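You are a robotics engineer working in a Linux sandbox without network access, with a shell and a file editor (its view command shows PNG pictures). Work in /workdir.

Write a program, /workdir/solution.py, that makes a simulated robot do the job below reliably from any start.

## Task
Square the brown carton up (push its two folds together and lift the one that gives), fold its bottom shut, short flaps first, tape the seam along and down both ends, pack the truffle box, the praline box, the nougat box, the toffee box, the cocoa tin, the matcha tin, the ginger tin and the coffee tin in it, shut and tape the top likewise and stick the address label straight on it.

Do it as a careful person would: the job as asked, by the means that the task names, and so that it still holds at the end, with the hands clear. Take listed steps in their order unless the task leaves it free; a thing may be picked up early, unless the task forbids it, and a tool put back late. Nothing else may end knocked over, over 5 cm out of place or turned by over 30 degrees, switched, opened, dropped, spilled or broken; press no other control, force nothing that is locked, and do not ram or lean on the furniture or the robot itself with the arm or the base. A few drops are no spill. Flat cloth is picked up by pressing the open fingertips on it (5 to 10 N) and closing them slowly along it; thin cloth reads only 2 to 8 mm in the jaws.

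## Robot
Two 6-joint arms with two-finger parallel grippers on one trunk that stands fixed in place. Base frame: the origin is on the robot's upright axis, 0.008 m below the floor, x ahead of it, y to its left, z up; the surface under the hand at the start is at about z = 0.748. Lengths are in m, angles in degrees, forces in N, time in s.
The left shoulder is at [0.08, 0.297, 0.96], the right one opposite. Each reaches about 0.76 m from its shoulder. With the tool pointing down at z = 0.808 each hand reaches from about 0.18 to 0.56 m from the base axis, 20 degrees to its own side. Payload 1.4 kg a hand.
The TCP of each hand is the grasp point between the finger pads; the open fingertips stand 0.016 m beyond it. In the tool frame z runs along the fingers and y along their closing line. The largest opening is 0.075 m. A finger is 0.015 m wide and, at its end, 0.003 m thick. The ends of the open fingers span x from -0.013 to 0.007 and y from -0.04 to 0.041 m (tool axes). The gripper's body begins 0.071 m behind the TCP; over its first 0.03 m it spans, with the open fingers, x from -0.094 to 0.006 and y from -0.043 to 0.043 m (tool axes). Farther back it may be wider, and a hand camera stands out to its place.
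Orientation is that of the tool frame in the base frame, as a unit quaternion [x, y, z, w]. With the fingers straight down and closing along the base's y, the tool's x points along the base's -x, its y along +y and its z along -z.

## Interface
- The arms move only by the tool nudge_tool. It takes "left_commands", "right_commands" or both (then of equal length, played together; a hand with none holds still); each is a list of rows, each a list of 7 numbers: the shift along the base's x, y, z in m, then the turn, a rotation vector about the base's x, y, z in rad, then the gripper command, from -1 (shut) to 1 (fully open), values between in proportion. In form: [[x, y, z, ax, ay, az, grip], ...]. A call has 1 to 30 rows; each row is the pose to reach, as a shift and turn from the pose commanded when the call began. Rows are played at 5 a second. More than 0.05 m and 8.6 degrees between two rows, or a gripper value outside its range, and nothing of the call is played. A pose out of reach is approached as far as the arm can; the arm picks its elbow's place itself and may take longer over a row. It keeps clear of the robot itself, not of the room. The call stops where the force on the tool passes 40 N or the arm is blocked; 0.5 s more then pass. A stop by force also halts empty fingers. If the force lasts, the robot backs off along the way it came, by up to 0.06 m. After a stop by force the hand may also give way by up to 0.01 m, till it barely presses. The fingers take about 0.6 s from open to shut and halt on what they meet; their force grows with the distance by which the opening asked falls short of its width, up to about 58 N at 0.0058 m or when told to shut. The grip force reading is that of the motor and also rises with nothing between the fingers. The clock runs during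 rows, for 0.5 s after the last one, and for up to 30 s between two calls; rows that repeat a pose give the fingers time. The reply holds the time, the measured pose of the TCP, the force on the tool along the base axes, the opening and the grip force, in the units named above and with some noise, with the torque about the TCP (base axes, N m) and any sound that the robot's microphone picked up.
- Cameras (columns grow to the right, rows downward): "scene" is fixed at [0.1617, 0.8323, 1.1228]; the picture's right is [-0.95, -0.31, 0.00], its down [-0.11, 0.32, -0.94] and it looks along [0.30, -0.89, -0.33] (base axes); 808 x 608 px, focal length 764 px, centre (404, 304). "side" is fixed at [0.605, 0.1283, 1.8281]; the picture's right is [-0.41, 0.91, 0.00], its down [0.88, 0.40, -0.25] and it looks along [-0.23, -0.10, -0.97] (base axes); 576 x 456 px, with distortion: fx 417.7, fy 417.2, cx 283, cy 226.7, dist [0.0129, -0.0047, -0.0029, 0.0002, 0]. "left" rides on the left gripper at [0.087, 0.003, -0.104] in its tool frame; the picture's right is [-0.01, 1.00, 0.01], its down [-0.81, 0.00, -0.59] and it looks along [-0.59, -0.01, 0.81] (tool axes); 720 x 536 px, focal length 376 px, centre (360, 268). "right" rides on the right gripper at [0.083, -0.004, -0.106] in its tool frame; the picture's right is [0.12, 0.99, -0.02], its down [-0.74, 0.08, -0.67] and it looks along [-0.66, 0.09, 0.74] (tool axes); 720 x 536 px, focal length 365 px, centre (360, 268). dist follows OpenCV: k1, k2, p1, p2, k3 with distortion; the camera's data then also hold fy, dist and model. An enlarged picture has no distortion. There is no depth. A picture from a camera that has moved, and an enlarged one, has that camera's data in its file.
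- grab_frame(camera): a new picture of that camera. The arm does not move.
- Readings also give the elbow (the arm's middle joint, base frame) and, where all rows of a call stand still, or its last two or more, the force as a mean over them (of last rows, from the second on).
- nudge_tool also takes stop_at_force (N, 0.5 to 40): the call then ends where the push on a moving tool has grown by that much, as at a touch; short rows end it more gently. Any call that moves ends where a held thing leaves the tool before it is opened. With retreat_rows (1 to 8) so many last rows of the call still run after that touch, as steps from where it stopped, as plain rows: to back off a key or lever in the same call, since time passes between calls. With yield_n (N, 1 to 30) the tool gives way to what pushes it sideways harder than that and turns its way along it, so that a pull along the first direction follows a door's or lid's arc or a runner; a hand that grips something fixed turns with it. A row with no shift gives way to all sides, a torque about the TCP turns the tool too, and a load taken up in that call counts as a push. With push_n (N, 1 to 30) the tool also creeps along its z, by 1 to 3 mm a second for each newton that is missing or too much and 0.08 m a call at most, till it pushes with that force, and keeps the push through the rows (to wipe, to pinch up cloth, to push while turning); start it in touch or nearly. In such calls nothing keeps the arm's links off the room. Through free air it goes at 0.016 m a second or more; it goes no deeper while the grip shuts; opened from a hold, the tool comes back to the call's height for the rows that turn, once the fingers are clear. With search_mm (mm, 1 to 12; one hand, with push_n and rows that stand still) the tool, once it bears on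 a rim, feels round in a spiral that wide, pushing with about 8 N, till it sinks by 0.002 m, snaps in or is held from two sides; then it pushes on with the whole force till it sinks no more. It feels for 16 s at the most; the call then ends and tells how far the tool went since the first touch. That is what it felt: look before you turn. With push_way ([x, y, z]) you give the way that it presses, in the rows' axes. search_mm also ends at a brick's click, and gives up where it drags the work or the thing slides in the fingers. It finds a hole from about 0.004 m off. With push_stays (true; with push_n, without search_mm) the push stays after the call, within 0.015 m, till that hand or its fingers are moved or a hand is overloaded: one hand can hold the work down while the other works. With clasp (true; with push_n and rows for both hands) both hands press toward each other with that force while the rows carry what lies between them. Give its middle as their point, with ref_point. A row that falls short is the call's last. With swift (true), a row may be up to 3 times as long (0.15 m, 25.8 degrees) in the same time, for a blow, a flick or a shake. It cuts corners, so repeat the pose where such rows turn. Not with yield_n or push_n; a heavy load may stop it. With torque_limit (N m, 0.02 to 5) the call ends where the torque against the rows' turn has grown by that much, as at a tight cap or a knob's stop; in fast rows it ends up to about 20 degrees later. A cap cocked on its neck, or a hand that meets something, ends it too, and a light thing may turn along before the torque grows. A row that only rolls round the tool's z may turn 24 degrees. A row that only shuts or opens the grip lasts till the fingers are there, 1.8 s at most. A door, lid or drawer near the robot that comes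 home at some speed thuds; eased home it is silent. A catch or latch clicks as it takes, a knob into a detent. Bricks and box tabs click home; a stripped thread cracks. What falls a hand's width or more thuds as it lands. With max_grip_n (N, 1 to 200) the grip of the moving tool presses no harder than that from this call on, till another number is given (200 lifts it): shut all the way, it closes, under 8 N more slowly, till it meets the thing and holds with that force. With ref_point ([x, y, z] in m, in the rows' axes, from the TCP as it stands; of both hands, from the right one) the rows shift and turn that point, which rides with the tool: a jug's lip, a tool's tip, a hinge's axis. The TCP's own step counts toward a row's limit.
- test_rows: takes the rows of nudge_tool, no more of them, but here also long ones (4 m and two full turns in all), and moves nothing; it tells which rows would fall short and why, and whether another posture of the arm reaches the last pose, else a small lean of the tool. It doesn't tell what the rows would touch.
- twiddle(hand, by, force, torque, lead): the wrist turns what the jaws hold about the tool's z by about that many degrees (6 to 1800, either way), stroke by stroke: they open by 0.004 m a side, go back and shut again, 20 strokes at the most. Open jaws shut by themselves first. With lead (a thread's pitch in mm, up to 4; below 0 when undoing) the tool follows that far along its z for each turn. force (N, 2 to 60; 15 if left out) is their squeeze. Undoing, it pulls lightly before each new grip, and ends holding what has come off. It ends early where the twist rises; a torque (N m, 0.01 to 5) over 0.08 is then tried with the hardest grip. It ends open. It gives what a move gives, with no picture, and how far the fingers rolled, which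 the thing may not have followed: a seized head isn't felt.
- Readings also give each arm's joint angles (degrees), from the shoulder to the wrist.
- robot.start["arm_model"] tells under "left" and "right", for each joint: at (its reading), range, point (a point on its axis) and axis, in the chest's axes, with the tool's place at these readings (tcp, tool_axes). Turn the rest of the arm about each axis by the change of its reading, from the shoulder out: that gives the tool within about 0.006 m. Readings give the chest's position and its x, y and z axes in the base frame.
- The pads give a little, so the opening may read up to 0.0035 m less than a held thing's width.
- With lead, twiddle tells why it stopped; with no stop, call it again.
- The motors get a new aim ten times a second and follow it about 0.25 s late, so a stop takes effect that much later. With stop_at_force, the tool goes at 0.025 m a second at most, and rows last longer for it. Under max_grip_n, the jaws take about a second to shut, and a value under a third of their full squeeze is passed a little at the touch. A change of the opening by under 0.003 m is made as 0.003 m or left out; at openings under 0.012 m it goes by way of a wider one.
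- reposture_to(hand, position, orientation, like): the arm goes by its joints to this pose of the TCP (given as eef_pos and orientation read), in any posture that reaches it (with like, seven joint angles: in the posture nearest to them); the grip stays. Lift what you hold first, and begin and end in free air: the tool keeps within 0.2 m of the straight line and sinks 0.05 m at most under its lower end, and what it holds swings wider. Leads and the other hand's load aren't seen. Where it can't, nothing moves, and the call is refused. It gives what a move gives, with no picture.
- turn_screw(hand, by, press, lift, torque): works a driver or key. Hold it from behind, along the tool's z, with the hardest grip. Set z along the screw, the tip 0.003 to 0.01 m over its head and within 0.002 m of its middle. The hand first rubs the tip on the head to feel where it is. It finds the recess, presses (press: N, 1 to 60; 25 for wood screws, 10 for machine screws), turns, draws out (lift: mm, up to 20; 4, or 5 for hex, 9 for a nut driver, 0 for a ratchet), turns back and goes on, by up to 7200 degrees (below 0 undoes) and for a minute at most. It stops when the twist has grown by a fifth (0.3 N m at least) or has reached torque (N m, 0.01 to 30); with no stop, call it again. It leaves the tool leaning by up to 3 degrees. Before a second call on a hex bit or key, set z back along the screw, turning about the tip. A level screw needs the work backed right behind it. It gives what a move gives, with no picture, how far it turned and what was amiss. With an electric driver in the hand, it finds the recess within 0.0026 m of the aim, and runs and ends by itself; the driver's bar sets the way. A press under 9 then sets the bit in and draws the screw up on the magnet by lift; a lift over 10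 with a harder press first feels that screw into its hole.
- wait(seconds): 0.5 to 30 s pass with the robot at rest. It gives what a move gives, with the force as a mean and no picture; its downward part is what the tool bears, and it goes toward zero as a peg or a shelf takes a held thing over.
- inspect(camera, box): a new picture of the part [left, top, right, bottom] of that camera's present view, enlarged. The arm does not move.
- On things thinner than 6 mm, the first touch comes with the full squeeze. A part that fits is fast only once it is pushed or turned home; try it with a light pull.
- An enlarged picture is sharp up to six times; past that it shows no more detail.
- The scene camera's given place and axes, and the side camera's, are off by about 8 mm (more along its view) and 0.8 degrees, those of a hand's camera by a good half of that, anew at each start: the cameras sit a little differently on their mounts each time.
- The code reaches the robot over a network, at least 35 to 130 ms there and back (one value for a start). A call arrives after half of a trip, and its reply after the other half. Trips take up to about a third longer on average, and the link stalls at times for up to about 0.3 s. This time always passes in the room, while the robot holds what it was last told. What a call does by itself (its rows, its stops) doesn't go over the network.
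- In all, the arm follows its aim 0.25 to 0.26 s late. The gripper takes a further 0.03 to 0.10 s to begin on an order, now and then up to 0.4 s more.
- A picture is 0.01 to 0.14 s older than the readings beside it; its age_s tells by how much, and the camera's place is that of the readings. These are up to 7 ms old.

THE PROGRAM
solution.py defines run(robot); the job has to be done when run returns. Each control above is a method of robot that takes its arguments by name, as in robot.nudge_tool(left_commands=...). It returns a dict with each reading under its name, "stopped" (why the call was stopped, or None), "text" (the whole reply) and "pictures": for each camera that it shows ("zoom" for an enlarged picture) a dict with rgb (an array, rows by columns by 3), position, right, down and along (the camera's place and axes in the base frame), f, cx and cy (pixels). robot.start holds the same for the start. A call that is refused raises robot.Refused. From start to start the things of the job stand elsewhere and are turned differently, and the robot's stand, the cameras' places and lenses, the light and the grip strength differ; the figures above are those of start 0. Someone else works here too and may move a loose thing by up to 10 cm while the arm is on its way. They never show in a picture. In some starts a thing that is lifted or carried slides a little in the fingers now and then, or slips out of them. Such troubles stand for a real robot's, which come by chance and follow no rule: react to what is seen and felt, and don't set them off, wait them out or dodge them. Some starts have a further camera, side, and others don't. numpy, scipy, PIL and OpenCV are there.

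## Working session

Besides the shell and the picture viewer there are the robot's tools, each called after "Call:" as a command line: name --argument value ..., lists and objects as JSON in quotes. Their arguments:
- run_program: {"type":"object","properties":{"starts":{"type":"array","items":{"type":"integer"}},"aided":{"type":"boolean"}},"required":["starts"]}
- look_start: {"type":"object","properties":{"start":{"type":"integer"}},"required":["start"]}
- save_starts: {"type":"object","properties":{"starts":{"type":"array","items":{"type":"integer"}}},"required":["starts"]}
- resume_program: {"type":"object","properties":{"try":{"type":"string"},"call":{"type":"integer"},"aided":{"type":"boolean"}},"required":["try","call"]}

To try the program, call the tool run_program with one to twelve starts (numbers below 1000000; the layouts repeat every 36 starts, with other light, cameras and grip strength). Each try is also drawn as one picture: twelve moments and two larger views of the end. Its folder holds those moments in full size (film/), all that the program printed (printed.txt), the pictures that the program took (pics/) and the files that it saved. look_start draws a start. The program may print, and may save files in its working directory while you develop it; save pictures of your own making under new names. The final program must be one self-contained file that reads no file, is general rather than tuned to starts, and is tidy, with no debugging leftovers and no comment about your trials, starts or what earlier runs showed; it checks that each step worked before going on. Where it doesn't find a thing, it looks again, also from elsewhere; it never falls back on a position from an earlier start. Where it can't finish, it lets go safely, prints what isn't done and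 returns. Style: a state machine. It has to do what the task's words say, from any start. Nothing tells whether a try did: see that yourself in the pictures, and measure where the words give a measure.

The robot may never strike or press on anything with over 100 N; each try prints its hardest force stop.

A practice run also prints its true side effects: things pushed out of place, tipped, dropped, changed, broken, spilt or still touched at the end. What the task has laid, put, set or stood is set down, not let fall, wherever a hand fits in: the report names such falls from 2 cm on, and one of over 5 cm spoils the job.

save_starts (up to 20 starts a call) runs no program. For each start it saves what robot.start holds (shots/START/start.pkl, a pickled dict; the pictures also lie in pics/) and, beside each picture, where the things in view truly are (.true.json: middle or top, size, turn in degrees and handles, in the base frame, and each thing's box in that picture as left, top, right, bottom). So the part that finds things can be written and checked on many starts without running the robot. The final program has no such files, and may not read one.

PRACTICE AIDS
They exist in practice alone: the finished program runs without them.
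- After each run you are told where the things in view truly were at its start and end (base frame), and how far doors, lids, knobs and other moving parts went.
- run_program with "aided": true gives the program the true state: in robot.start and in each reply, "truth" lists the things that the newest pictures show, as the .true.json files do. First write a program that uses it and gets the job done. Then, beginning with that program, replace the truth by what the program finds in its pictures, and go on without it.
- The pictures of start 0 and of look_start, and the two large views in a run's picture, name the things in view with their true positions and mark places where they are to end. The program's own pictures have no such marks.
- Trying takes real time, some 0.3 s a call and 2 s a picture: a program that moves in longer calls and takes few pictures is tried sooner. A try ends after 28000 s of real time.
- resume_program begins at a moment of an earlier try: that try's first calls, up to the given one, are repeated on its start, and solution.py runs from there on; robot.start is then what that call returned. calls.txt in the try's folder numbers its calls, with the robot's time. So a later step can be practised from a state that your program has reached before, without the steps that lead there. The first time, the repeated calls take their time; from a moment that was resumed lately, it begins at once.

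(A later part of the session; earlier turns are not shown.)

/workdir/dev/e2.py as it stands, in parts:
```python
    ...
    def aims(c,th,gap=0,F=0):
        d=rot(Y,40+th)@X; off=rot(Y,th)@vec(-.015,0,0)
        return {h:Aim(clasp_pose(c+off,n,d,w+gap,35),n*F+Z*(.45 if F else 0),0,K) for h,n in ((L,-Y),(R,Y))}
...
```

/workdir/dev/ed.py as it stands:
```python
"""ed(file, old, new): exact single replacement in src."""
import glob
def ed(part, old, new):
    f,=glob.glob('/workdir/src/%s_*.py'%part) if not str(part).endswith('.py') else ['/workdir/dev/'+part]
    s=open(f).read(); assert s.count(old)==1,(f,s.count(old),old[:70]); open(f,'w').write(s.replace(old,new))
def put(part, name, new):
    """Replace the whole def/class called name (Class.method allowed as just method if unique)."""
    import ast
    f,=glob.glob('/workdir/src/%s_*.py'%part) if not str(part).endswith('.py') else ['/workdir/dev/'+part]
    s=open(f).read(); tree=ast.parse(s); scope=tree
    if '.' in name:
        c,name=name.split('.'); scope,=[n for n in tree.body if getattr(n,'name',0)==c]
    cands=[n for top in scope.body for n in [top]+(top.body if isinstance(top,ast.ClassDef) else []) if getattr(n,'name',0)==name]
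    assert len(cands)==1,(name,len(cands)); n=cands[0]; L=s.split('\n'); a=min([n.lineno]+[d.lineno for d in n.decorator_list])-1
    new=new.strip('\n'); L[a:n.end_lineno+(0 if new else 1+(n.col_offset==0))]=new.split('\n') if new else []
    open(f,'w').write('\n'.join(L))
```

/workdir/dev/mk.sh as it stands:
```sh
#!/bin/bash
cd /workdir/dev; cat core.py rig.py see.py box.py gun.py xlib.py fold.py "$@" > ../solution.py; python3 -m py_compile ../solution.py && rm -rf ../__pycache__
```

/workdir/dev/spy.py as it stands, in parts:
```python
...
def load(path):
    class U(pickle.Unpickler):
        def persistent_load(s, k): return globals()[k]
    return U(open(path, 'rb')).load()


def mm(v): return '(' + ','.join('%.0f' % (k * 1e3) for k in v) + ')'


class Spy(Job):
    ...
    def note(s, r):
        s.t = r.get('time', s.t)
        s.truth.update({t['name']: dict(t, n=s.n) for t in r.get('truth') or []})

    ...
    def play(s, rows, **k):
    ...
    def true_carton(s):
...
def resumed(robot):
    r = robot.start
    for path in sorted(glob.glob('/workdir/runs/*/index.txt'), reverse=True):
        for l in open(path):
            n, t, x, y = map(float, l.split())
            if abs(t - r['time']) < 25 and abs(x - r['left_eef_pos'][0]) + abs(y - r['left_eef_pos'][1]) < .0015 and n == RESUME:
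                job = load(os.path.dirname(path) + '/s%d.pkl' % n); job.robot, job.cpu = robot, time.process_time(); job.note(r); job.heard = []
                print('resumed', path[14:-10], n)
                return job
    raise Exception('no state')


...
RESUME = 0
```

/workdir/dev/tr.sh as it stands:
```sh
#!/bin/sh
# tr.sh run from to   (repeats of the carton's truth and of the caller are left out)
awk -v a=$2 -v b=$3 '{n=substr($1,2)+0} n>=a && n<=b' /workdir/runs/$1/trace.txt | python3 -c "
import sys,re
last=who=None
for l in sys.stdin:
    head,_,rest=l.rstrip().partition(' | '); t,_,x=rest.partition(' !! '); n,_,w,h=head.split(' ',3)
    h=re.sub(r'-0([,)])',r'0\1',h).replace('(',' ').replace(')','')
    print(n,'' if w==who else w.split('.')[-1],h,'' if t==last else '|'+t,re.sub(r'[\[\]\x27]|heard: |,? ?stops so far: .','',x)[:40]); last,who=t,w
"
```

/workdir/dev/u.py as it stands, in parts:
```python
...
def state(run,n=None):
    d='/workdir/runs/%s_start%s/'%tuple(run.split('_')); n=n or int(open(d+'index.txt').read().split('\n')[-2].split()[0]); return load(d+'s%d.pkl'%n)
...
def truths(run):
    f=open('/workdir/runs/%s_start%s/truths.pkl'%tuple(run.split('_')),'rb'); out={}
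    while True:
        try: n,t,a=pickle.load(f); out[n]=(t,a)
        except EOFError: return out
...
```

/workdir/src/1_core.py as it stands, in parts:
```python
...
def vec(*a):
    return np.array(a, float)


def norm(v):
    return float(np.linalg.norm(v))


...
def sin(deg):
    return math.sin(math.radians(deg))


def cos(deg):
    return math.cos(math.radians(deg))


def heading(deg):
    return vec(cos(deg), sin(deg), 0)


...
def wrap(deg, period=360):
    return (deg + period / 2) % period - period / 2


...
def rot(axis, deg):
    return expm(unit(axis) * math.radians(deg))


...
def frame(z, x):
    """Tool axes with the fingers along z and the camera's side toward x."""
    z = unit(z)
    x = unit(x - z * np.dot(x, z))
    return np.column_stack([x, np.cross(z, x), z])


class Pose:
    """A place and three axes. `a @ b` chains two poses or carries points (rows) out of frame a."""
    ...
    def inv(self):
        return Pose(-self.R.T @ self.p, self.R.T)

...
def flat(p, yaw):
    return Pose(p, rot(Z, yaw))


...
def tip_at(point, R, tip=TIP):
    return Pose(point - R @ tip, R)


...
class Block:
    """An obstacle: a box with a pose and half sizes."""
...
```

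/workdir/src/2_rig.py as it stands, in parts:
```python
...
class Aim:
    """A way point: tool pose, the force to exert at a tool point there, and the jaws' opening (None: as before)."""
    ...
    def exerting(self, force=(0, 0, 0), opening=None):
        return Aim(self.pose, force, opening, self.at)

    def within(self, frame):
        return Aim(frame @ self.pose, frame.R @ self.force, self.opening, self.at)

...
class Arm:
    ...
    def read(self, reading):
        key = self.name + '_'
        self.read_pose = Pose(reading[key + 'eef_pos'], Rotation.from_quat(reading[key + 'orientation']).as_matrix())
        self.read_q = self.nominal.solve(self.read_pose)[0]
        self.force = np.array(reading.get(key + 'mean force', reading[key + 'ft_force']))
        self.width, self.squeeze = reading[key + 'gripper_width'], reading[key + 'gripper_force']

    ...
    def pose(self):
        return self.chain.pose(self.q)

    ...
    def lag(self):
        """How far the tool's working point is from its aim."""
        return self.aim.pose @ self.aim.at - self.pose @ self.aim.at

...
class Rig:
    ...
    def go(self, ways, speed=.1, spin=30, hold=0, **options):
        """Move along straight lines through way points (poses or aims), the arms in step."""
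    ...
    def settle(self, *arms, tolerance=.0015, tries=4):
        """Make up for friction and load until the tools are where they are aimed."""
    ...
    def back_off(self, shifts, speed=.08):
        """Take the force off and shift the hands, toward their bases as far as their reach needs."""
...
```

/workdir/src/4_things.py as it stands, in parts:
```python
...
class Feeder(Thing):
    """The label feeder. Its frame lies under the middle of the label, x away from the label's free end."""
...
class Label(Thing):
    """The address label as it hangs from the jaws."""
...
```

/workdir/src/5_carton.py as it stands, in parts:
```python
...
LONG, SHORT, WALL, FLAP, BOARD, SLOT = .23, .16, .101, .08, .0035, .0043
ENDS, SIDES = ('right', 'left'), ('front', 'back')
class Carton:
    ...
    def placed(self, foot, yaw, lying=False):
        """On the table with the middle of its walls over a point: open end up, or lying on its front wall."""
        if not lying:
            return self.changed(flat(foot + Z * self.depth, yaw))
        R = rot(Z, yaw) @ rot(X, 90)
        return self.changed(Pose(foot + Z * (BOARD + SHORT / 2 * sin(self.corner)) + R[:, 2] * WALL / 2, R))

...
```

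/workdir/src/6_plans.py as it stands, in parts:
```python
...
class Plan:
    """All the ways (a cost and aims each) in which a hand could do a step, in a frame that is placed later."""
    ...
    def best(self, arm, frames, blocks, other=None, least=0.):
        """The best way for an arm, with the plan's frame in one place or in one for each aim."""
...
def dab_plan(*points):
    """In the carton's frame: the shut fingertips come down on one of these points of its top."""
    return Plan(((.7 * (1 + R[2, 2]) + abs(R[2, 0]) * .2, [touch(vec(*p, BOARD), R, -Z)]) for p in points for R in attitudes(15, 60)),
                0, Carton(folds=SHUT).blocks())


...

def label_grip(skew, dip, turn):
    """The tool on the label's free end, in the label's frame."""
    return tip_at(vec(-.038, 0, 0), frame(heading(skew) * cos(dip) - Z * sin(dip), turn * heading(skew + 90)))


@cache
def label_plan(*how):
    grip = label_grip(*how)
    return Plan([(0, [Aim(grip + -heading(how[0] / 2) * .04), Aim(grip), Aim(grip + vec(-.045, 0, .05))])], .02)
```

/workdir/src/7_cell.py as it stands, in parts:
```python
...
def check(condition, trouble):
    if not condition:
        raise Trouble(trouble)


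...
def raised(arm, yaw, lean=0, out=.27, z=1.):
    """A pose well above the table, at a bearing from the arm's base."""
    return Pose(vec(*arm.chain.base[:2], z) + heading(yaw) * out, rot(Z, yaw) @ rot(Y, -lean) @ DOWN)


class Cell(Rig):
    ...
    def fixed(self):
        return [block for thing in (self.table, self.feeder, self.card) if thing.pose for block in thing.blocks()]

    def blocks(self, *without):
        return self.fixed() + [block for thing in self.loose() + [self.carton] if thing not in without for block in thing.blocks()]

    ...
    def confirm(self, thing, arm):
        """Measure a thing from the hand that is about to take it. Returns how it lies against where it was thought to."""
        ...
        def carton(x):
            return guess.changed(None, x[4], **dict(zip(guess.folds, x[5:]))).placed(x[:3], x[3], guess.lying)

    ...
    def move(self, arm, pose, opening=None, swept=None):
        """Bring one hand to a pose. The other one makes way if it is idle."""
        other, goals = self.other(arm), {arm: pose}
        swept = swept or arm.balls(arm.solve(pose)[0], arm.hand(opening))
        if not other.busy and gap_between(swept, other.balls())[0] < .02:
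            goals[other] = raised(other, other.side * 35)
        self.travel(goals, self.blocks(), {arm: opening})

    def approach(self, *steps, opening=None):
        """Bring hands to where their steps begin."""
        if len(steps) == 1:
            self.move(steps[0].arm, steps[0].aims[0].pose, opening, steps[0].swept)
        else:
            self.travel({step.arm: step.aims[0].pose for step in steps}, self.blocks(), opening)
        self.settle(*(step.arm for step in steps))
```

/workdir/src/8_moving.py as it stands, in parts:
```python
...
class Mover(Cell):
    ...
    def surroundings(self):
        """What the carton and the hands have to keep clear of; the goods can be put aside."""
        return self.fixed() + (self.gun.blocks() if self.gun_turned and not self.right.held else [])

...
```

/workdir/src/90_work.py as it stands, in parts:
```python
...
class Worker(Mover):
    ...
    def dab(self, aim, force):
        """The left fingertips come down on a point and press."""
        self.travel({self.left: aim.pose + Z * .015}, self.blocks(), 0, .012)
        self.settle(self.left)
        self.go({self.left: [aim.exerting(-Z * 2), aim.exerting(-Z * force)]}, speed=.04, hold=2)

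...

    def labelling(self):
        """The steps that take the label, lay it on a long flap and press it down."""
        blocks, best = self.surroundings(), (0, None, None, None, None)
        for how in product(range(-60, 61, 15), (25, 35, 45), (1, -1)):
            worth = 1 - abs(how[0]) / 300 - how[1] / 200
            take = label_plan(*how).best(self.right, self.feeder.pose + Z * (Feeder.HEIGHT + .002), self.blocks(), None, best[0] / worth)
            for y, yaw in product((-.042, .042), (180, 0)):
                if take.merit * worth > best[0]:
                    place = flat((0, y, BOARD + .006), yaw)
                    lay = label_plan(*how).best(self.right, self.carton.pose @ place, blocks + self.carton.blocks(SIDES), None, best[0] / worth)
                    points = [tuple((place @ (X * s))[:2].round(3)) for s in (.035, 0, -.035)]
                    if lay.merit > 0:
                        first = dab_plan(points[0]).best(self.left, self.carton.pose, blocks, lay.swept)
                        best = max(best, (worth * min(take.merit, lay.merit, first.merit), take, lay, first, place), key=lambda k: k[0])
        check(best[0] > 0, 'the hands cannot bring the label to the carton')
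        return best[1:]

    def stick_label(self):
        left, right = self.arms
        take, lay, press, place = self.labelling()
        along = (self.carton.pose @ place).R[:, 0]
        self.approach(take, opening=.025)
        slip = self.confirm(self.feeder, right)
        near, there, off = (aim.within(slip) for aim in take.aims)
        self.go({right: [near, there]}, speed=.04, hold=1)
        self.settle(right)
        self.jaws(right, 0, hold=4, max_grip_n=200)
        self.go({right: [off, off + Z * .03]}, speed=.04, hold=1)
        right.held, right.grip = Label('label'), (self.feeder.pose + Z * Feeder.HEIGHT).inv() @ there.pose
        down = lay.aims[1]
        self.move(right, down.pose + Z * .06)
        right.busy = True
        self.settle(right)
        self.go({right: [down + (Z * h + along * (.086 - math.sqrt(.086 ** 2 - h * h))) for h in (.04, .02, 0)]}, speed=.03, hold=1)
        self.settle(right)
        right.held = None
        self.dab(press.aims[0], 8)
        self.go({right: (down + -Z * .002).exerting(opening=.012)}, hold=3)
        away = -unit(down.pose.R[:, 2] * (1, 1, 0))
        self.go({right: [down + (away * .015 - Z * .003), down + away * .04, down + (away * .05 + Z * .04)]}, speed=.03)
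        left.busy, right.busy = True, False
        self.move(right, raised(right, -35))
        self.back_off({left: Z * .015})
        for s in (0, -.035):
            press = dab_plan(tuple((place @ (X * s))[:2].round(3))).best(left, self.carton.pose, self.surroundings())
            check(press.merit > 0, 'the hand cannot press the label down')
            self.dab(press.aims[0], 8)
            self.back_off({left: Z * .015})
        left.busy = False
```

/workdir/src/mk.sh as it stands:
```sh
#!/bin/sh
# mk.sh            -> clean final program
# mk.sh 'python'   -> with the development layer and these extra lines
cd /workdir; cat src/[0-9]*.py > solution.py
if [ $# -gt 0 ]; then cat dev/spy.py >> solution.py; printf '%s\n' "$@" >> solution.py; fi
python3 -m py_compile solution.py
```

View /tmp/g.png

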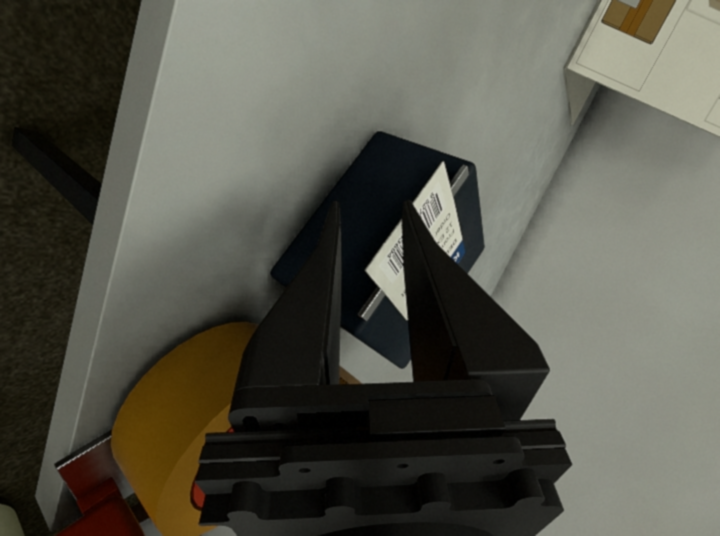

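```bash
cd /workdir/dev; cat dry.py; cat dr.sh; python3 - <<'EOF'
from ed import *
put(6, 'label_grip', '''def label_grip(skew, turn, dip, cant):
    """The tool on the label's free end, in the label's frame. The jaws come askew, and bend that end up."""
    return Pose((-.037, 0, 0), rot(X, cant) @ rot(Y, dip)) @ tip_at(-X * .008 * abs(sin(skew)), frame(heading(skew), turn * heading(skew + 90)))
''')
put(6, 'label_plan', '''@cache
def label_plan(skew, turn):
    """In the label's frame: the jaws before its free end, on it, and raised."""
    return Plan(((abs(dip - 28) / 80 + abs(cant) / 60, [Aim(label_grip(skew, turn, dip, cant) + shift) for shift in (-X * .035, X * 0, vec(-.03, 0, .05))])
                 for dip, cant in product((12, 20, 28, 36, 44), (-16, -8, 0, 8, 16))), .03)
''')
EOF
grep -n "^@cache" -A1 ../src/6_plans.py | tail -6; ./q <<'EOF'
from u import *
job=state('070_1',794); arm=job.right
H=[(s,t) for t in (1,-1) for s in range(-90,91,15) if t*s<=15]
print('      ',' '.join('%3d'%s for s,t in H))
for y,yaw in product((-.042,.042),(0,180)):
    print('lay%3d'%(y*100),' '.join('%3d'%max(0,100*label_plan(*h).best(arm,job.carton.pose@flat((0,y,BOARD+.006),yaw),job.surroundings()+job.carton.blocks(SIDES)).merit) for h in H),yaw)
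print('take  ',' '.join('%3d'%max(0,100*label_plan(*h).best(arm,job.feeder.pose+Z*.077,job.blocks()).merit) for h in H))
for n in range(18):
    T={t['name']:t for f in glob.glob('/workdir/shots/%d/pics/*.true.json'%n) for t in (lambda j: j if isinstance(j,list) else j.get('things',j))(json.load(open(f)))}
    if 'address label' not in T: continue
    t=T['address label']; job.feeder.pose=flat((*t['centre'][:2],job.table.z),t['yaw']+90)
    print('n%2d   '%n,' '.join('%3d'%max(0,100*label_plan(*h).best(arm,job.feeder.pose+Z*.077,job.fixed()).merit) for h in H),t['centre'][:2],t['yaw']+90)
EOF
```

```text
"""Dry run: ideal robot, beliefs are true."""
from u import *
import u, traceback
class Fake:
    class Refused(Exception): pass
    def __init__(s,n):
        s.start=dict(start_of(n)); s.t=0
        s.P={h:Pose(s.start[h+'_eef_pos'],Rotation.from_quat(s.start[h+'_orientation']).as_matrix()) for h in ('left','right')}; s.w={h:.075 for h in s.P}
    def nudge_tool(s,**k):
        r=dict(stopped=None,text='')
        for h in s.P:
            if h+'_commands' in k:
                c=k[h+'_commands'][-1]; n=len(k[h+'_commands'])
                s.P[h]=Pose(s.P[h].p+c[:3],expm(c[3:6])@s.P[h].R); s.w[h]=(c[6]+1)/2*.075
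            r.update({h+'_eef_pos':s.P[h].p,h+'_orientation':Rotation.from_matrix(s.P[h].R).as_quat(),h+'_ft_force':np.zeros(3),h+'_gripper_width':max(s.w[h],s.job.want.get(h,0)),h+'_gripper_force':0})
        s.t+=n*.2+.7
        return r
STIFFNESS[:]=1e6
class Dry(Job):
    def __init__(s,n,lay):
        s.want={}; f=Fake(n); f.job=s; super().__init__(f); s.lay=lay; s.out=[]
    def calibrate(s):
        L=s.lay; s.table=Table.__new__(Table); s.table.pose=flat(*L['table']); s.table.z=L['carton'][2]
        s.carton=Carton(corner=2).placed(L['carton'][:3],L['carton'][3],True)
    def find(s,t,views): t.pose=flat((*s.lay[t.name.replace('tape ','').replace('label ','')][0][:2],s.table.z),s.lay[t.name.replace('tape ','').replace('label ','')][1]); return True
    def look(s,arm=None): s.robot.t+=2
    def fit_carton(s,views,guess): return (.9 if guess is s.carton else .5),guess
    def confirm(s,t,arm):
        if t is not s.feeder and s.state!='return_gun' or t is s.gun and norm(t.pose.p-s.gun_home.p)>.01: s.want[arm.name]=.046 if isinstance(t,Good) else .02
        return Pose()
    def nudge_gun(s):
        s.gun.refine=lambda *a: True; s.out.append('N'); super().nudge_gun(); s.want.clear()
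    def release(s,arm,o): s.want.pop(arm.name,0); super().release(arm,o)
    def approach(s,*steps,**k):
        s.low=min([s.low]+[st.merit for st in steps]); super().approach(*steps,**k)
    def shift_good(s,g,*a): s.out.append('g'); super().shift_good(g,*a)
    def turn_gun(s,*a): super().turn_gun(*a); s.out.append('GUN%d(%.2f,%.2f,%.0f)'%(s.gun_turned,*s.gun.pose.p[:2],s.gun.pose.yaw))
    def slide(s,g): super().slide(g); s.out.append('S(%.2f,%.2f,%.0f)'%(*g.foot[:2],g.pose.yaw))
    def carry_toward(s,t): super().carry_toward(t); s.out.append('C(%.2f,%.2f,%.0f)'%(*s.carton.pose.p[:2],s.carton.pose.yaw))
def dry(n,lay,tb=False):
    j=Dry(n%100,lay); t0=time.time(); last=None
    try:
        while j.state:
            if j.state!=last: j.low=1; t1=time.time(); last=j.state; k=0
            j.state=getattr(j,j.state)(); k+=1
            check(k<25,'loop')
            if j.state!=last: j.out.append('%s:%.1f'%(last,j.low)+('/%.0fs'%(time.time()-t1) if time.time()-t1>3 else ''))
        r='ok'
    except Trouble as e:
        r='FAIL %s: %s @%s'%(j.state,e,[f.name for f in traceback.extract_tb(e.__traceback__)][2:-1])
    print(n,r,'cpu %.0f sim %.0f'%(time.time()-t0,j.robot.t),' '.join(j.out),flush=True)
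    return j
LAY=pickle.load(open('/workdir/dev/layouts.pkl','rb'))
if __name__=='__main__':
    for n in map(int,sys.argv[1:]) if sys.argv[1:] else LAY: dry(n,LAY[n])
#!/bin/bash
cd /workdir/dev; a=(); b=(); i=0; for n in ${@:-1 2 4 7 9 10 11 13 14 15 16 17}; do if ((i++%2)); then a+=($n); else b+=($n); fi; done
: > /tmp/d1.txt; ([ ${#a[@]} -gt 0 ] && timeout 550 python3 dry.py ${a[@]} > /tmp/d1.txt 2>&1 &  timeout 550 python3 dry.py ${b[@]} > /tmp/d2.txt 2>&1; wait); cat /tmp/d1.txt /tmp/d2.txt | sed -E 's/ [a-z_]*:(1.0|0.[6-9])(\/[0-9]s)?//g; s/0\././g' | cut -c1-420
--
280:@cache
281-def packing_plan(tilt, x, y, z, square):
--
302:@cache
303-def label_plan(skew, turn):
       -90 -75 -60 -45 -30 -15   0  15 -15   0  15  30  45  60  75  90
lay -4   0   0   0   0   0   0   0   0   3   0   3   8   8   6   2   0 0
lay -4   0   3   6   8   0   0   0   0   0   0   0   0   0   0   0   0 180
lay  4   0   0   0   0   0   0   0   0   0   0   3   8   8   6   3   0 0
lay  4   0   3   6   3   0   0   0   0   0   0   0   0   0   0   0   0 180
take     0   0   0  87  81  81  85  90  90  81  81  79   0   0   0   0
n 0      0   0  62  79  81  69 100  76   0   0   0   0   0   0   0   0 [0.366, -0.559] 22.0
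n 1      0   0  10  87  81  81  86  90  90  81  81  71   0   0   0   0 [0.443, -0.511] -25.0
n 2      0   0   0   0  52  48  49  76  81  59  43  58   6   0   0   0 [0.428, -0.443] -24.0
n 3      0   0   0   0   0  26  17  14  90  61  26  12  23   0   0   0 [0.402, -0.404] -28.0
n 4      0  65 100 100 100 100 100 100 100 100  87  69   0   0   0   0 [0.561, -0.49] -5.0
n 5      0  70  45  46  62  81  90 100  47   6   0   0   0   0   0   0 [0.431, -0.444] 5.0
n 6      0  45  62  81 100 100 100  76   0   0   0   0   0   0   0   0 [0.41, -0.497] 33.0
n 7      0   0   0  60  88  81  82  90 100  90  81  88  56   0   0   0 [0.433, -0.543] -36.0
n 8      0   0   0  23  79  90 100 100 100 100 100 100 100 100  58   0 [0.607, -0.437] -28.0
n 9      0   0   0   0   0   0  36  71   0   0   0   0   0   0   0   0 [0.215, -0.587] -32.0
n10      0  81 100 100 100 100 100 100 100 100  87  70   0   0   0   0 [0.586, -0.502] -4.0
n11     87 100 100 100 100 100 100  24  76  64  15   0   0   0   0   0 [0.676, -0.487] 26.0
n12      0  55  79  90 100 100  81  39   0   0   0   0   0   0   0   0 [0.4, -0.512] 43.0
n13     76  76  79  88  90 100 100 100  61  20   0   0   0   0   0   0 [0.48, -0.481] 13.0
n14     49   5   0   0   1  62  71  71   0   0   0   0   0   0   0   0 [0.329, -0.555] -10.0
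n15     62  90  90 100 100 100 100 100  87  79  71  11   0   0   0   0 [0.571, -0.491] 7.0
n16     76  76  81  90 100 100 100 100  69  45   0   0   0   0   0   0 [0.513, -0.418] 22.0
n17      0   0  53  90  81  81  98 100  89  81  82  76   3   0   0   0 [0.5, -0.354] 2.0
```

```bash
cd /workdir/dev; sed -i 's/product((12, 20, 28, 36, 44), (-16, -8, 0, 8, 16))/product(range(12, 69, 8), range(-16, 17, 8))/' ../src/6_plans.py; ./q <<'EOF'
from u import *
job=state('070_1',794); arm=job.right
H=[(s,t) for t in (1,-1) for s in range(-60,61,15) if t*s<=30]
print('      ',' '.join('%3d'%s for s,t in H))
for foot,cy in (((.5,-.13),-48),((.475,-.125),-47),((.5,-.13),-33),((.5,-.13),-18)):
  c=job.carton.placed(vec(*foot,job.table.z),cy); print(foot,cy)
  for y,yaw in product((-.042,.042),(0,180)):
    print('lay%3d'%(y*100),' '.join('%3d'%max(0,100*label_plan(*h).best(arm,c.pose@flat((0,y,BOARD+.006),yaw),job.surroundings()+[Block(c.pose+-Z*.06,(.12,.085,.05))]).merit) for h in H),yaw)
EOF
grep -n "class Space" -A24 ../src/1_core.py
```

```text
       -60 -45 -30 -15   0  15  30 -30 -15   0  15  30  45  60
(0.5, -0.13) -48
lay -4   0   0   0   0   0   0   0   0  51  61  64  65  64  62 0
lay -4  62  64  65  46   0   0   0   0   0   0   0   0   0   0 180
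lay  4   0   0   0   0   0   0   0   0   0  47  64  65  64  62 0
lay  4  62  64  53   0   0   0   0   0   0   0   0   0   0   0 180
(0.475, -0.125) -47
lay -4   0   0   0   0   0   0   0   0  51  61  64  64  64  62 0
lay -4  62  64  65  53  10   0   0   1   0   0   0   0   0   0 180
lay  4   0   0   0   0   0   0   0   0   0  53  64  65  64  62 0
lay  4  62  64  60  40   0   0   0   0   0   0   0   0   0   0 180
(0.5, -0.13) -33
lay -4   0   0   0   0   0   9  26  28  58  61  64  64  64  62 0
lay -4  62  60  46   0   0   0   0   9   1   0   0   0   0   0 180
lay  4   0   0   0   0   0   9  23   0  51  61  64  65  64  62 0
lay  4  62  53  10   0   0   0   0   0   0   0   0   0   0   0 180
(0.5, -0.13) -18
lay -4   0   0   0   0  13  37  45  56  64  61  64  64  64  62 0
lay -4  54   0   0   0   0   0   0   0   0   0   0   0   0   0 180
lay  4   0   0   0   0   0  23  40  50  58  61  64  64  64  62 0
lay  4  57   0   0   0   0   0   0   0   0   0   0   0   0   0 180
236:class Space:
237-    """The room as one arm has it, with its hand's balls and the other arm's."""
238-
239-    def __init__(self, chain, hand, blocks, other=None):
240-        self.chain, self.hand, self.blocks, self.other = chain, hand, ROBOT + list(blocks), other
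241-        self.slack = np.r_[np.full(len(chain.link), .008), np.clip(np.linalg.norm(hand[:, :3], axis=1) * .05, 0, .008)]
242-        self.middles, self.spans = np.array([(b.pose.p, np.abs(b.pose.R) @ b.half) for b in self.blocks]).swapaxes(0, 1)
243-
244-    def gaps(self, Q):
245-        """The least gap in each posture, as far as it is under 0.03 m."""
246-        centres, radii = self.chain.balls(Q, self.hand)
247-        centres, radii, own = centres[:, 2:], (radii + self.slack)[2:], len(self.chain.link) - 2
248-        low, high = centres.min(0), centres.max(0)
249-        middle, span = (low + high) / 2, (high - low) / 2 + radii[:, None] + .03
250-        gap = np.minimum(.03, .02 + gap_between((centres[:, :3], radii[:3]), (centres[:, own:], radii[own:])))
251-        close = (np.abs(middle - self.middles[:, None]) < span + self.spans[:, None]).all(2)
252-        close[:, 0] = False
253-        for block, near in zip(self.blocks, close):
254-            if near.any():
255-                gap = np.minimum(gap, (block.distance(centres[:, near]) - radii[near]).min(1))
256-        if self.other is not None:
257-            close = (np.abs(middle - self.other[0][0, :, None]) < span + self.other[1][:, None, None]).all(2)
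258-            if close.any():
259-                near, theirs = close.any(0), close.any(1)
260-                gap = np.minimum(gap, gap_between((centres[:, near], radii[near]), (self.other[0][:, theirs], self.other[1][theirs])))
```

```bash
cd /workdir/dev; ls e2*.py old 2>/dev/null | head; cat e24.py 2>/dev/null | cut -c1-220 | head -50; cut -c1-200 ../runs/058_start0/printed.txt | head -40
```

```text
e2.py
e20.py
e21.py
e22.py
e23.py
e24.py
e25.py

old:
core.py

def att(psi,tau,cam):
    return frame(heading(psi)*cos(tau)-Z*sin(tau),cam*heading(psi+90))
def run(robot):
    b=Dev(robot,'057_start0/near',cal=0); L,R=b.arms; zt=.748
    t=b.truth.pop('address label'); B=b.things(zt); c=np.array(t['centre']); a=t['yaw']+90; d=heading(a)
    B.append(Block(flat(c+d*.04-Z*.04,a),(.06,.06,.04))); rel,tau=-45,30
    sc=b.pic('scene'); sd=b.pic('side')
    G=vec(.40,-.10,zt+.0125); a2=140; d2=heading(a2)
    pose=lambda c,a,cam: tip_at(c-heading(a)*.036,att(a+rel,tau,cam))
    cam,=best(product((1,-1)),lambda cam:merit(b,R,[pose(c,a,cam),pose(G,a2,cam)],B[1:-1],.02))
    P=pose(c,a,cam); u=heading(a+rel/2)
    b.travel({R:P+-u*.045},B,opening=.025); b.settle(R)
    b.go({R:P},speed=.04); b.settle(R); b.zoom('scene',sc,c,.08,'a')
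    b.jaws(R,0,hold=4); b.say(R); b.zoom('scene',sc,c,.08,'b'); print(b.truth['address label'])
    b.go({R:[P+(Z*.012-d*.015)*3,P+Z*.06+-d*.05]},speed=.04,hold=1); b.zoom('scene',sc,c,.1,'c'); print(b.truth['address label'])
    P=pose(G,a2,cam)
    b.travel({R:P+Z*.08},B+[Block(Pose((.4,-.4,zt)),(.2,.3,.07))]); b.settle(R); b.keep('over')
    def look(n): b.zoom('scene',sc,G,.08,n); print(n,b.truth['address label'])
    for h in (.04,.02,.006):
        b.go({R:P+Z*h+d2*(.086-math.sqrt(.086**2-h*h))},speed=.03,hold=1); look(f'd{int(h*1e3)}')
    b.say(R)
    RL=frame(-Z*cos(25)+heading(-50)*sin(25),d2); K=FINGER_TIP[(FINGER_TIP@RL.T)[:,2].argmin()]
    Q=lambda s: tip_at(G+d2*s,RL,K)
    b.travel({L:Q(.035)+Z*.03},B,opening=0); b.settle(L)
    b.go({L:[Aim(Q(.035),at=K),Aim(Q(.035),-Z*8,at=K)]},speed=.04,hold=2); look('e'); b.keep('pressed')
    b.go({R:Aim(P+Z*.004,opening=.012)},hold=3); look('f')
    b.go({R:P+Z*.002+-heading(a2+rel)*.015},speed=.02,hold=1); look('g'); b.say(R)
    b.go({R:P+Z*.004+-heading(a2+rel)*.05},speed=.03,hold=1); look('h'); b.say(R)
    b.go({R:P+Z*.05+-heading(a2+rel)*.12}); b.keep('free')
    b.go({L:Aim(Q(-.04),-Z*8,at=K)},speed=.04,hold=1); b.go({L:[Aim(Q(-.04),at=K),Q(0)+Z*.07]}); look('i'); b.pic('left','j')
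best [(0.88, (1,)), (-7.84, (-1,))]
#20 r tip [ 0.3321 -0.5703  0.8222] e [ 0  2 -1] F [-1.6  0.9 -0.1] w7.9
{'name': 'address label', 'centre': [0.367, -0.559, 0.83], 'size': [0.065, 0.1, 0.0], 'yaw': -67.0, 'tilt': 0, 'foot_top_z': [0.823, 0.837]}
{'name': 'address label', 'centre': [0.315, -0.573, 0.861], 'size': [0.065, 0.1, 0.0], 'yaw': -72.0, 'tilt': 37, 'foot_top_z': [0.827, 0.896]}
KEEP over call 24
d40 {'name': 'address label', 'centre': [0.405, -0.102, 0.792], 'size': [0.065, 0.1, 0.0], 'yaw': 45.0, 'tilt': 33, 'foot_top_z': [0.761, 0.823]}
d20 {'name': 'address label', 'centre': [0.406, -0.098, 0.781], 'size': [0.065, 0.1, 0.0], 'yaw': 45.0, 'tilt': 24, 'foot_top_z': [0.761, 0.802]}
d6 {'name': 'address label', 'centre': [0.408, -0.098, 0.775], 'size': [0.065, 0.1, 0.0], 'yaw': 45.0, 'tilt': 21, 'foot_top_z': [0.761, 0.789]}
#30 r tip [ 0.426  -0.1223  0.7687] e [-1  1  2] F [-2.8  1.1  1.7] w0.4
e {'name': 'address label', 'centre': [0.408, -0.098, 0.775], 'size': [0.065, 0.1, 0.0], 'yaw': 45.0, 'tilt': 20, 'foot_top_z': [0.761, 0.789]}
KEEP pressed call 36
f {'name': 'address label', 'centre': [0.407, -0.102, 0.769], 'size': [0.065, 0.1, 0.0], 'yaw': 52.0, 'tilt': 3, 'foot_top_z': [0.759, 0.78]}
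g {'name': 'address label', 'centre': [0.407, -0.103, 0.766], 'size': [0.065, 0.1, 0.0], 'yaw': 52.0, 'tilt': 3, 'foot_top_z': [0.759, 0.773]}
#40 r tip [ 0.4286 -0.1359  0.7655] e [0 2 3] F [-2.   0.8  0.8] w12.2
h {'name': 'address label', 'centre': [0.407, -0.104, 0.761], 'size': [0.065, 0.1, 0.0], 'yaw': 52.0, 'tilt': 3, 'foot_top_z': [0.759, 0.763]}
#42 r tip [ 0.4319 -0.1703  0.7661] e [0 3 2] F [-1.9  1.   0.7] w12.2
KEEP free call 43
i {'name': 'address label', 'centre': [0.433, -0.126, 0.761], 'size': [0.065, 0.1, 0.0], 'yaw': 55.0, 'tilt': 0, 'foot_top_z': [0.761, 0.762]}
```

```bash
cd /workdir/dev; python3 - <<'EOF'
from ed import *
put(6, 'label_plan', '''@cache
def label_plan(skew, turn, laying):
    """In the label's frame. To take it, the jaws come before its free end, onto it, and up.

    To lay it, its far end touches first, and the jaws come down on an arc about that.
    """
    def way(dip, cant):
        arc = [.085 * vec(1 - cos(a), 0, sin(a)) for a in np.linspace(dip + 3, 0, 5)]
        shifts = (arc[0] + Z * .015, *arc) if laying else (-X * .035, X * 0, Z * .02, vec(-.01, 0, .05), vec(-.04, 0, .08))
        return [Aim(label_grip(skew, turn, dip, cant) + shift) for shift in shifts]

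    return Plan(((abs(dip - 28) / 80 + abs(cant) / 60, way(dip, cant))
                 for dip, cant in product(range(12, 69 if laying else 45, 4), range(-16, 17, 8))), .012 if laying else .03)
''')
put(90, 'Worker.labelling', '''    def labelling(self):
        """The steps that take the label, lay it on a long flap and hold it there, and its place on the carton."""
        blocks, best, pose = self.surroundings(), (0, None, None, None, None), self.carton.pose
        for skew, turn in product(range(-60, 31, 15), (1, -1)):
            take = label_plan(skew * turn, turn, False).best(self.right, self.feeder.pose + Z * (Feeder.HEIGHT + .002), self.blocks(), None, best[0])
            for y, yaw in product((-.042, .042), (180, 0)):
                if take.merit > best[0]:
                    place = flat((0, y, BOARD + .006), yaw)
                    lay = label_plan(skew * turn, turn, True).best(self.right, pose @ place, blocks + self.carton.blocks(SIDES), None, best[0])
                    if lay.merit > 0:
                        hold = dab_plan(tuple((place @ (X * .035))[:2].round(3))).best(self.left, pose, blocks, lay.swept)
                        best = max(best, (take.merit * min(lay.merit, hold.merit) * (1 - abs(skew) / 300), take, lay, hold, place), key=lambda k: k[0])
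        check(best[0] > 0, 'the hands cannot bring the label to the carton')
        return best[1:]
''')
put(90, 'Worker.stick_label', '''    def stick_label(self):
        left, right = self.arms
        take, lay, press, place = self.labelling()
        self.approach(take, opening=.036)
        slip = self.confirm(self.feeder, right)
        near, there, *off = (aim.within(slip) for aim in take.aims)
        self.go({right: near}, speed=.04, hold=1)
        self.settle(right)
        self.go({right: there}, speed=.04, hold=1)
        check(norm(right.lag()) < .008, 'the jaws do not get onto the label')
        self.settle(right, tries=2)
        self.play({right: [there.exerting(opening=opening) for opening in (.028, .02, .012, 0, 0, 0, 0)]}, max_grip_n=200)
        self.go({right: off}, speed=.04, hold=1)
        right.held, right.grip = Label('label'), (self.feeder.pose + Z * Feeder.HEIGHT).inv() @ there.pose
        self.move(right, lay.aims[0].pose + Z * .02)
        right.busy, down = True, lay.aims[-1]
        self.go({right: lay.aims[0]}, speed=.04, hold=1)
        self.settle(right)
        self.go({right: lay.aims[1:]}, speed=.03, hold=1)
        self.settle(right)
        right.held = None
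        self.dab(press.aims[0], 6)
        self.go({right: (down + -Z * .002).exerting(opening=.012)}, hold=3)
        away = -(self.carton.pose @ place).R[:, 0]
        self.go({right: [down + (away * .015 - Z * .001), down + (away * .03 + Z * .005), down + (away * .035 + Z * .04)]}, speed=.03)
        left.busy, right.busy = True, False
        self.move(right, raised(right, -35))
        self.back_off({left: Z * .025})
        for s in (0, -.035):
            press = dab_plan(tuple((place @ (X * s))[:2].round(3))).best(left, self.carton.pose, self.surroundings())
            check(press.merit > 0, 'the hand cannot press the label down')
            self.dab(press.aims[0], 6)
            self.back_off({left: Z * .025})
        left.busy = False
''')
EOF
cd ..; src/mk.sh "def UNTIL(job): return sum(job.failures.values())>0 or job.done>6" "RESUME=794" "def HOOK(job): job.failures.clear()"
```

```text
(no output)
```

Call:
resume_program --try "070_start1" --call 794 --aided true

```text
start 1: the program crashed; ended at 1239 s after 0 calls; force stops 0; side effects: none; picture: runs/071_start1/film.png
truly, at the start (base frame, m): brown carton middle [0.449, 0.033, 0.741], turned -77.0 degrees; truffle box middle [0.644, 0.073, 0.757], turned 122.0 degrees; brown carton inside top [0.406, 0.023, 0.823], turned -77.0 degrees; praline box middle [0.416, 0.324, 0.757], turned 47.0 degrees; nougat box middle [0.547, 0.418, 0.757], turned -84.0 degrees; toffee box middle [0.671, 0.206, 0.757], turned -5.0 degrees; cocoa tin middle [0.755, 0.239, 0.758], turned -164.0 degrees; matcha tin middle [0.541, 0.311, 0.758], turned -94.0 degrees; ginger tin middle [0.357, 0.407, 0.758], turned -153.0 degrees; coffee tin middle [0.512, 0.193, 0.758], turned 143.0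 degrees; address label middle [0.443, -0.511, 0.814], turned -115.0 degrees; label feeder middle [0.473, -0.525, 0.777], turned -115.0 degrees; red tape gun middle [0.495, -0.345, 0.768], turned -4.0 degrees; brown carton right bottom flap middle [0.407, -0.177, 0.744], turned to -0.0 degrees (shut 90.0, open 0.0); brown carton back bottom flap middle [0.395, -0.143, 0.751], turned to 0.0 degrees (shut 90.0, open 0.0); brown carton left wall middle [0.442, 0.067, 0.748], turned to 2.0 degrees (shut 90.0, open 0.0)
truly, at the end (base frame, m): brown carton middle [0.556, -0.075, 0.792], turned -48.0 degrees; brown carton inside top [0.495, -0.13, 0.747], turned -48.0 degrees; praline box middle [0.523, -0.077, 0.763], turned 132.0 degrees; nougat box middle [0.473, -0.19, 0.763], turned -138.0 degrees; cocoa tin middle [0.476, -0.114, 0.764], turned -32.0 degrees; matcha tin middle [0.469, -0.157, 0.8], turned -91.0 degrees; coffee tin middle [0.527, -0.108, 0.799], turned 71.0 degrees; address label middle [0.443, -0.511, 0.814], turned -115.0 degrees; red tape gun middle [0.346, -0.667, 0.768], turned 25.0 degrees; brown carton left top flap middle [0.447, -0.074, 0.837], turned to 91.7 degrees (shut 90.0, open 0.0); brown carton left wall middle [0.419, -0.045, 0.792], turned to 87.6 degrees (shut 90.0, open 0.0); label feeder middle [0.473, -0.525, 0.777], turned -115.0 degrees; brown carton front top flap middle [0.526, -0.102, 0.842], turned to 90.3 degrees (shut 90.0, open 0.0); brown carton back top flap middle [0.469, -0.162, 0.842], turned to 90.3 degrees (shut 90.0, open 0.0); brown carton left bottom flap middle [0.447, -0.074, 0.745], turned to 89.7 degrees (shut 90.0, open 0.0); brown carton front bottom flap middle [0.526, -0.102, 0.741], turned to 90.0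 degrees (shut 90.0, open 0.0)
truly, parts that move: brown carton right bottom flap turns from 90 (shut) to 0 (open) degrees: -0 at the start, -0 to 89.9 on the way, 89.7 at the end; brown carton back bottom flap turns from 90 (shut) to 0 (open) degrees: 0 at the start, 0 to 90.1 on the way, 90 at the end; brown carton left wall turns from 90 (shut) to 0 (open) degrees: 2 at the start, 2 to 87.6 on the way, 87.6 at the end; brown carton back top flap turns from 90 (shut) to 0 (open) degrees: 1.1 at the start, 0.3 to 90.4 on the way, 90.3 at the end; brown carton right top flap turns from 90 (shut) to 0 (open) degrees: 0.4 at the start, -0.8 to 165.1 on the way, 93.7 at the end; brown carton left top flap turns from 90 (shut) to 0 (open) degrees: 0.1 at the start, -0.1 to 167.9 on the way, 91.7 at the end; brown carton back wall turns from 90 (shut) to 0 (open) degrees: 92.4 at the start, 92.4 to 92.4 on the way, 92.4 at the end; brown carton right wall turns from 90 (shut) to 0 (open) degrees: 87.6 at the start, 87.6 to 87.6 on the way, 87.6 at the end
Traceback (most recent call last):
  File "solution.py", line 2657, in run
    job = resumed(robot) if robot.start['time'] > 1 else Spy(robot)
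          ~~~~~~~^^^^^^^
  File "solution.py", line 2653, in resumed
    raise Exception('no state')
Exception: no state
```

```bash
cd /workdir/dev; python3 - <<'EOF'
from ed import *
ed('spy.py', "< .0015 and n == RESUME", "< .015 and n == RESUME")
ed('spy.py', "abs(t - r['time']) < 25", "abs(t - r['time']) < 8")
ed('spy.py', "job.note(r); job.heard = []", "job.note(r); job.heard = []; [a.read(r) for a in job.arms]")
EOF
cd ..; src/mk.sh "def UNTIL(job): return sum(job.failures.values())>0 or job.done>6" "RESUME=794" "def HOOK(job): job.failures.clear()"
```

```text
(no output)
```

Call:
resume_program --try "070_start1" --call 794 --aided true

```text
start 1: the program ran to its end; ended at 1300 s after 33 calls; force stops 0; side effects: none; picture: runs/072_start1/film.png
truly, at the start (base frame, m): brown carton middle [0.449, 0.033, 0.741], turned -77.0 degrees; truffle box middle [0.644, 0.073, 0.757], turned 122.0 degrees; brown carton inside top [0.406, 0.023, 0.823], turned -77.0 degrees; praline box middle [0.416, 0.324, 0.757], turned 47.0 degrees; nougat box middle [0.547, 0.418, 0.757], turned -84.0 degrees; toffee box middle [0.671, 0.206, 0.757], turned -5.0 degrees; cocoa tin middle [0.755, 0.239, 0.758], turned -164.0 degrees; matcha tin middle [0.541, 0.311, 0.758], turned -94.0 degrees; ginger tin middle [0.357, 0.407, 0.758], turned -153.0 degrees; coffee tin middle [0.512, 0.193, 0.758], turned 143.0 degrees; address label middle [0.443, -0.511, 0.814], turned -115.0 degrees; label feeder middle [0.473, -0.525, 0.777], turned -115.0 degrees; red tape gun middle [0.495, -0.345, 0.768], turned -4.0 degrees; brown carton right bottom flap middle [0.407, -0.177, 0.744], turned to -0.0 degrees (shut 90.0, open 0.0); brown carton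 back bottom flap middle [0.395, -0.143, 0.751], turned to 0.0 degrees (shut 90.0, open 0.0); brown carton left wall middle [0.442, 0.067, 0.748], turned to 2.0 degrees (shut 90.0, open 0.0)
truly, at the end (base frame, m): brown carton middle [0.539, -0.069, 0.792], turned -58.0 degrees; address label middle [0.516, -0.098, 0.844], turned 31.0 degrees; brown carton left top flap middle [0.432, -0.048, 0.837], turned to 91.7 degrees (shut 90.0, open 0.0); brown carton left wall middle [0.409, -0.015, 0.792], turned to 87.6 degrees (shut 90.0, open 0.0); brown carton back top flap middle [0.437, -0.138, 0.842], turned to 90.2 degrees (shut 90.0, open 0.0); brown carton back wall middle [0.403, -0.16, 0.792], turned to 92.4 degrees (shut 90.0, open 0.0); brown carton front top flap middle [0.504, -0.09, 0.842], turned to 90.3 degrees (shut 90.0, open 0.0); brown carton right top flap middle [0.509, -0.18, 0.836], turned to 93.6 degrees (shut 90.0, open 0.0); brown carton left bottom flap middle [0.432, -0.048, 0.745], turned to 89.7 degrees (shut 90.0, open 0.0); brown carton right wall middle [0.532, -0.214, 0.792], turned to 87.6 degrees (shut 90.0, open 0.0); brown carton back bottom flap middle [0.437, -0.138, 0.741], turned to 90.0 degrees (shut 90.0, open 0.0); brown carton front bottom flap middle [0.504, -0.09, 0.741], turned to 90.0 degrees (shut 90.0, open 0.0); label feeder middle [0.473, -0.526, 0.777], turned -115.0 degrees; red tape gun middle [0.346, -0.667, 0.768], turned 25.0 degrees
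truly, parts that move: brown carton right bottom flap turns from 90 (shut) to 0 (open) degrees: -0 at the start, -0 to -0 on the way, -0 at the end; brown carton back bottom flap turns from 90 (shut) to 0 (open) degrees: 0 at the start, 0 to 90 on the way, 90 at the end; brown carton left wall turns from 90 (shut) to 0 (open) degrees: 2 at the start, 2 to 87.6 on the way, 87.6 at the end; brown carton left top flap turns from 90 (shut) to 0 (open) degrees: 91.7 at the start, 91.7 to 91.7 on the way, 91.7 at the end; brown carton front top flap turns from 90 (shut) to 0 (open) degrees: 90.3 at the start, 90.3 to 90.3 on the way, 90.3 at the end; brown carton back top flap turns from 90 (shut) to 0 (open) degrees: 90.3 at the start, 90.2 to 90.3 on the way, 90.2 at the end; brown carton front bottom flap turns from 90 (shut) to 0 (open) degrees: 90 at the start, 90 to 90 on the way, 90 at the end; brown carton right top flap turns from 90 (shut) to 0 (open) degrees: 93.7 at the start, 93.6 to 93.7 on the way, 93.6 at the end
resumed 070_start1 794.0
  #798 see 0.58 (500,-135,53) y-48 UP c90 f90/90/89/90 | T(497,-131,53) y-48 t90 c88 f94/92/90/90
  #801 label feeder off (-1,5) -1
label: the right hand does not reach [ 0.576 -0.172  0.91 ]
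  #827 see 0.63 (473,-114,52) y-58 UP c90 f90/90/88/89 | T(471,-113,53) y-58 t90 c88 f94/92/90/90
= label -> label #827 1300s cpu2
Not done: sticking the label on, putting the tape gun back
```

```bash
cd /workdir; dev/tr.sh 072_start1 799 830 | cut -c1-150; cd dev; cat >> u.py <<'EOF'
def labels(run, a, b):
    job=state(run); T=truths(run); last=None
    for n in range(a,b):
        if n not in T: continue
        job.truth=t=T[n][0]; m,yaw,*_=job.true_carton(); k=t['address label']
        s='%s y%.0f t%.0f z%s'%(mm(flat((*m[:2],job.table.z),yaw).inv()@(job.G@vec(*k['centre']))),wrap(k['yaw']+90-yaw,180),k['tilt'],mm(vec(*k['foot_top_z'])+job.G.p[2]-job.table.z))
        if s!=last: print(n,s); last=s
EOF
./q <<'EOF'
from u import *
labels('072_1',800,830)
EOF
```

```text
#799 travel r 378,-477,81 e 2,0,3 F -1,1,2 w36 |T(497,-131,53) y-48 t90 c88 f94/92/90/90 
#800 settle r 375,-478,79 e -1,-1,1 F 0,1,2 w36  
#802 stick_label r 373,-474,77 e -1,-3,-1 F 0,-1,-1 w36  
#803 settle r 372,-471,77 e -2,0,-1 F 0,0,-4 w36  
#804 stick_label r 405,-486,79 e -1,1,1 F -2,0,1 w36  
#805  r 409,-488,90 e 3,-1,12 F -3,2,4 w0  
#806  r 369,-468,159 e 0,1,1 F 1,0,-2 w0  
#807 travel r 521,-97,235 e 2,-4,3 F 4,1,2 w0  
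#808 stick_label r 520,-95,212 e 1,-2,0 F 3,1,1 w0  
#809 settle r 519,-93,212 e 0,-1,-1 F 3,1,0 w0  
#810 stick_label r 555,-132,134 e -2,3,17 F 2,1,3 w0  
#811 settle r 556,-132,133 e -1,3,16 F -4,0,6 w0  
#812  r 556,-132,131 e -1,3,14 F -1,-1,10 w0  
#813  r 556,-131,129 e -1,4,12 F -4,0,12 w0  
#814  r 556,-129,126 e -1,6,10 F 2,-2,16 w0  
#815 travel l 506,-89,132 e 6,-2,8 F -1,1,-1 w23  
#816 settle l 496,-85,114 e -4,2,-10 F -4,2,-1 w0  
#817  l 499,-86,122 e -1,0,-2 F 0,0,-1 w0  
#818 dab l 505,-77,101 e -3,4,-6 F 1,1,6 w0  
#819 stick_label r 573,-137,109 e 15,-2,-6 F -4,-1,9 w12  
#820 recover l 500,-88,110 e 4,-6,7 F 1,-1,5 w20 |T(498,-131,53) y-48 t90 c88 f94/92/90/90 
#821  l 478,-62,118 e -17,13,-36 F 6,-4,-1 w20  
#822  r 567,-132,112 e -6,5,3 F -4,-1,11 w31  
#823  r 552,-148,114 e -11,-4,-44 F -8,-1,-1 w32 |T(495,-134,53) y-49 t90 c88 f94/92/90/90 
#824 travel l 412,69,191 e -15,16,-40 F -2,-1,-2 w75 r 358,-265,216 e -12,-13,-48 F 1,-1,0 w75 |T(471,-113,53) y-58 t90 c88 f94/92/90/90 
800 (246,-294,75) y23 t0 z(75,76)
805 (249,-293,85) y22 t0 z(75,95)
806 (197,-315,126) y22 t48 z(89,162)
807 (-25,45,189) y-1 t72 z(141,236)
808 (-26,45,166) y-1 t72 z(118,214)
809 (-29,46,165) y0 t72 z(117,213)
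810 (0,47,120) y0 t0 z(105,136)
812 (0,47,120) y0 t0 z(105,135)
813 (0,47,120) y0 t0 z(105,136)
818 (0,47,120) y0 t1 z(105,136)
819 (10,47,105) y0 t0 z(105,106)
820 (9,46,105) y0 t0 z(105,106)
823 (10,47,105) y-1 t0 z(105,106)
```

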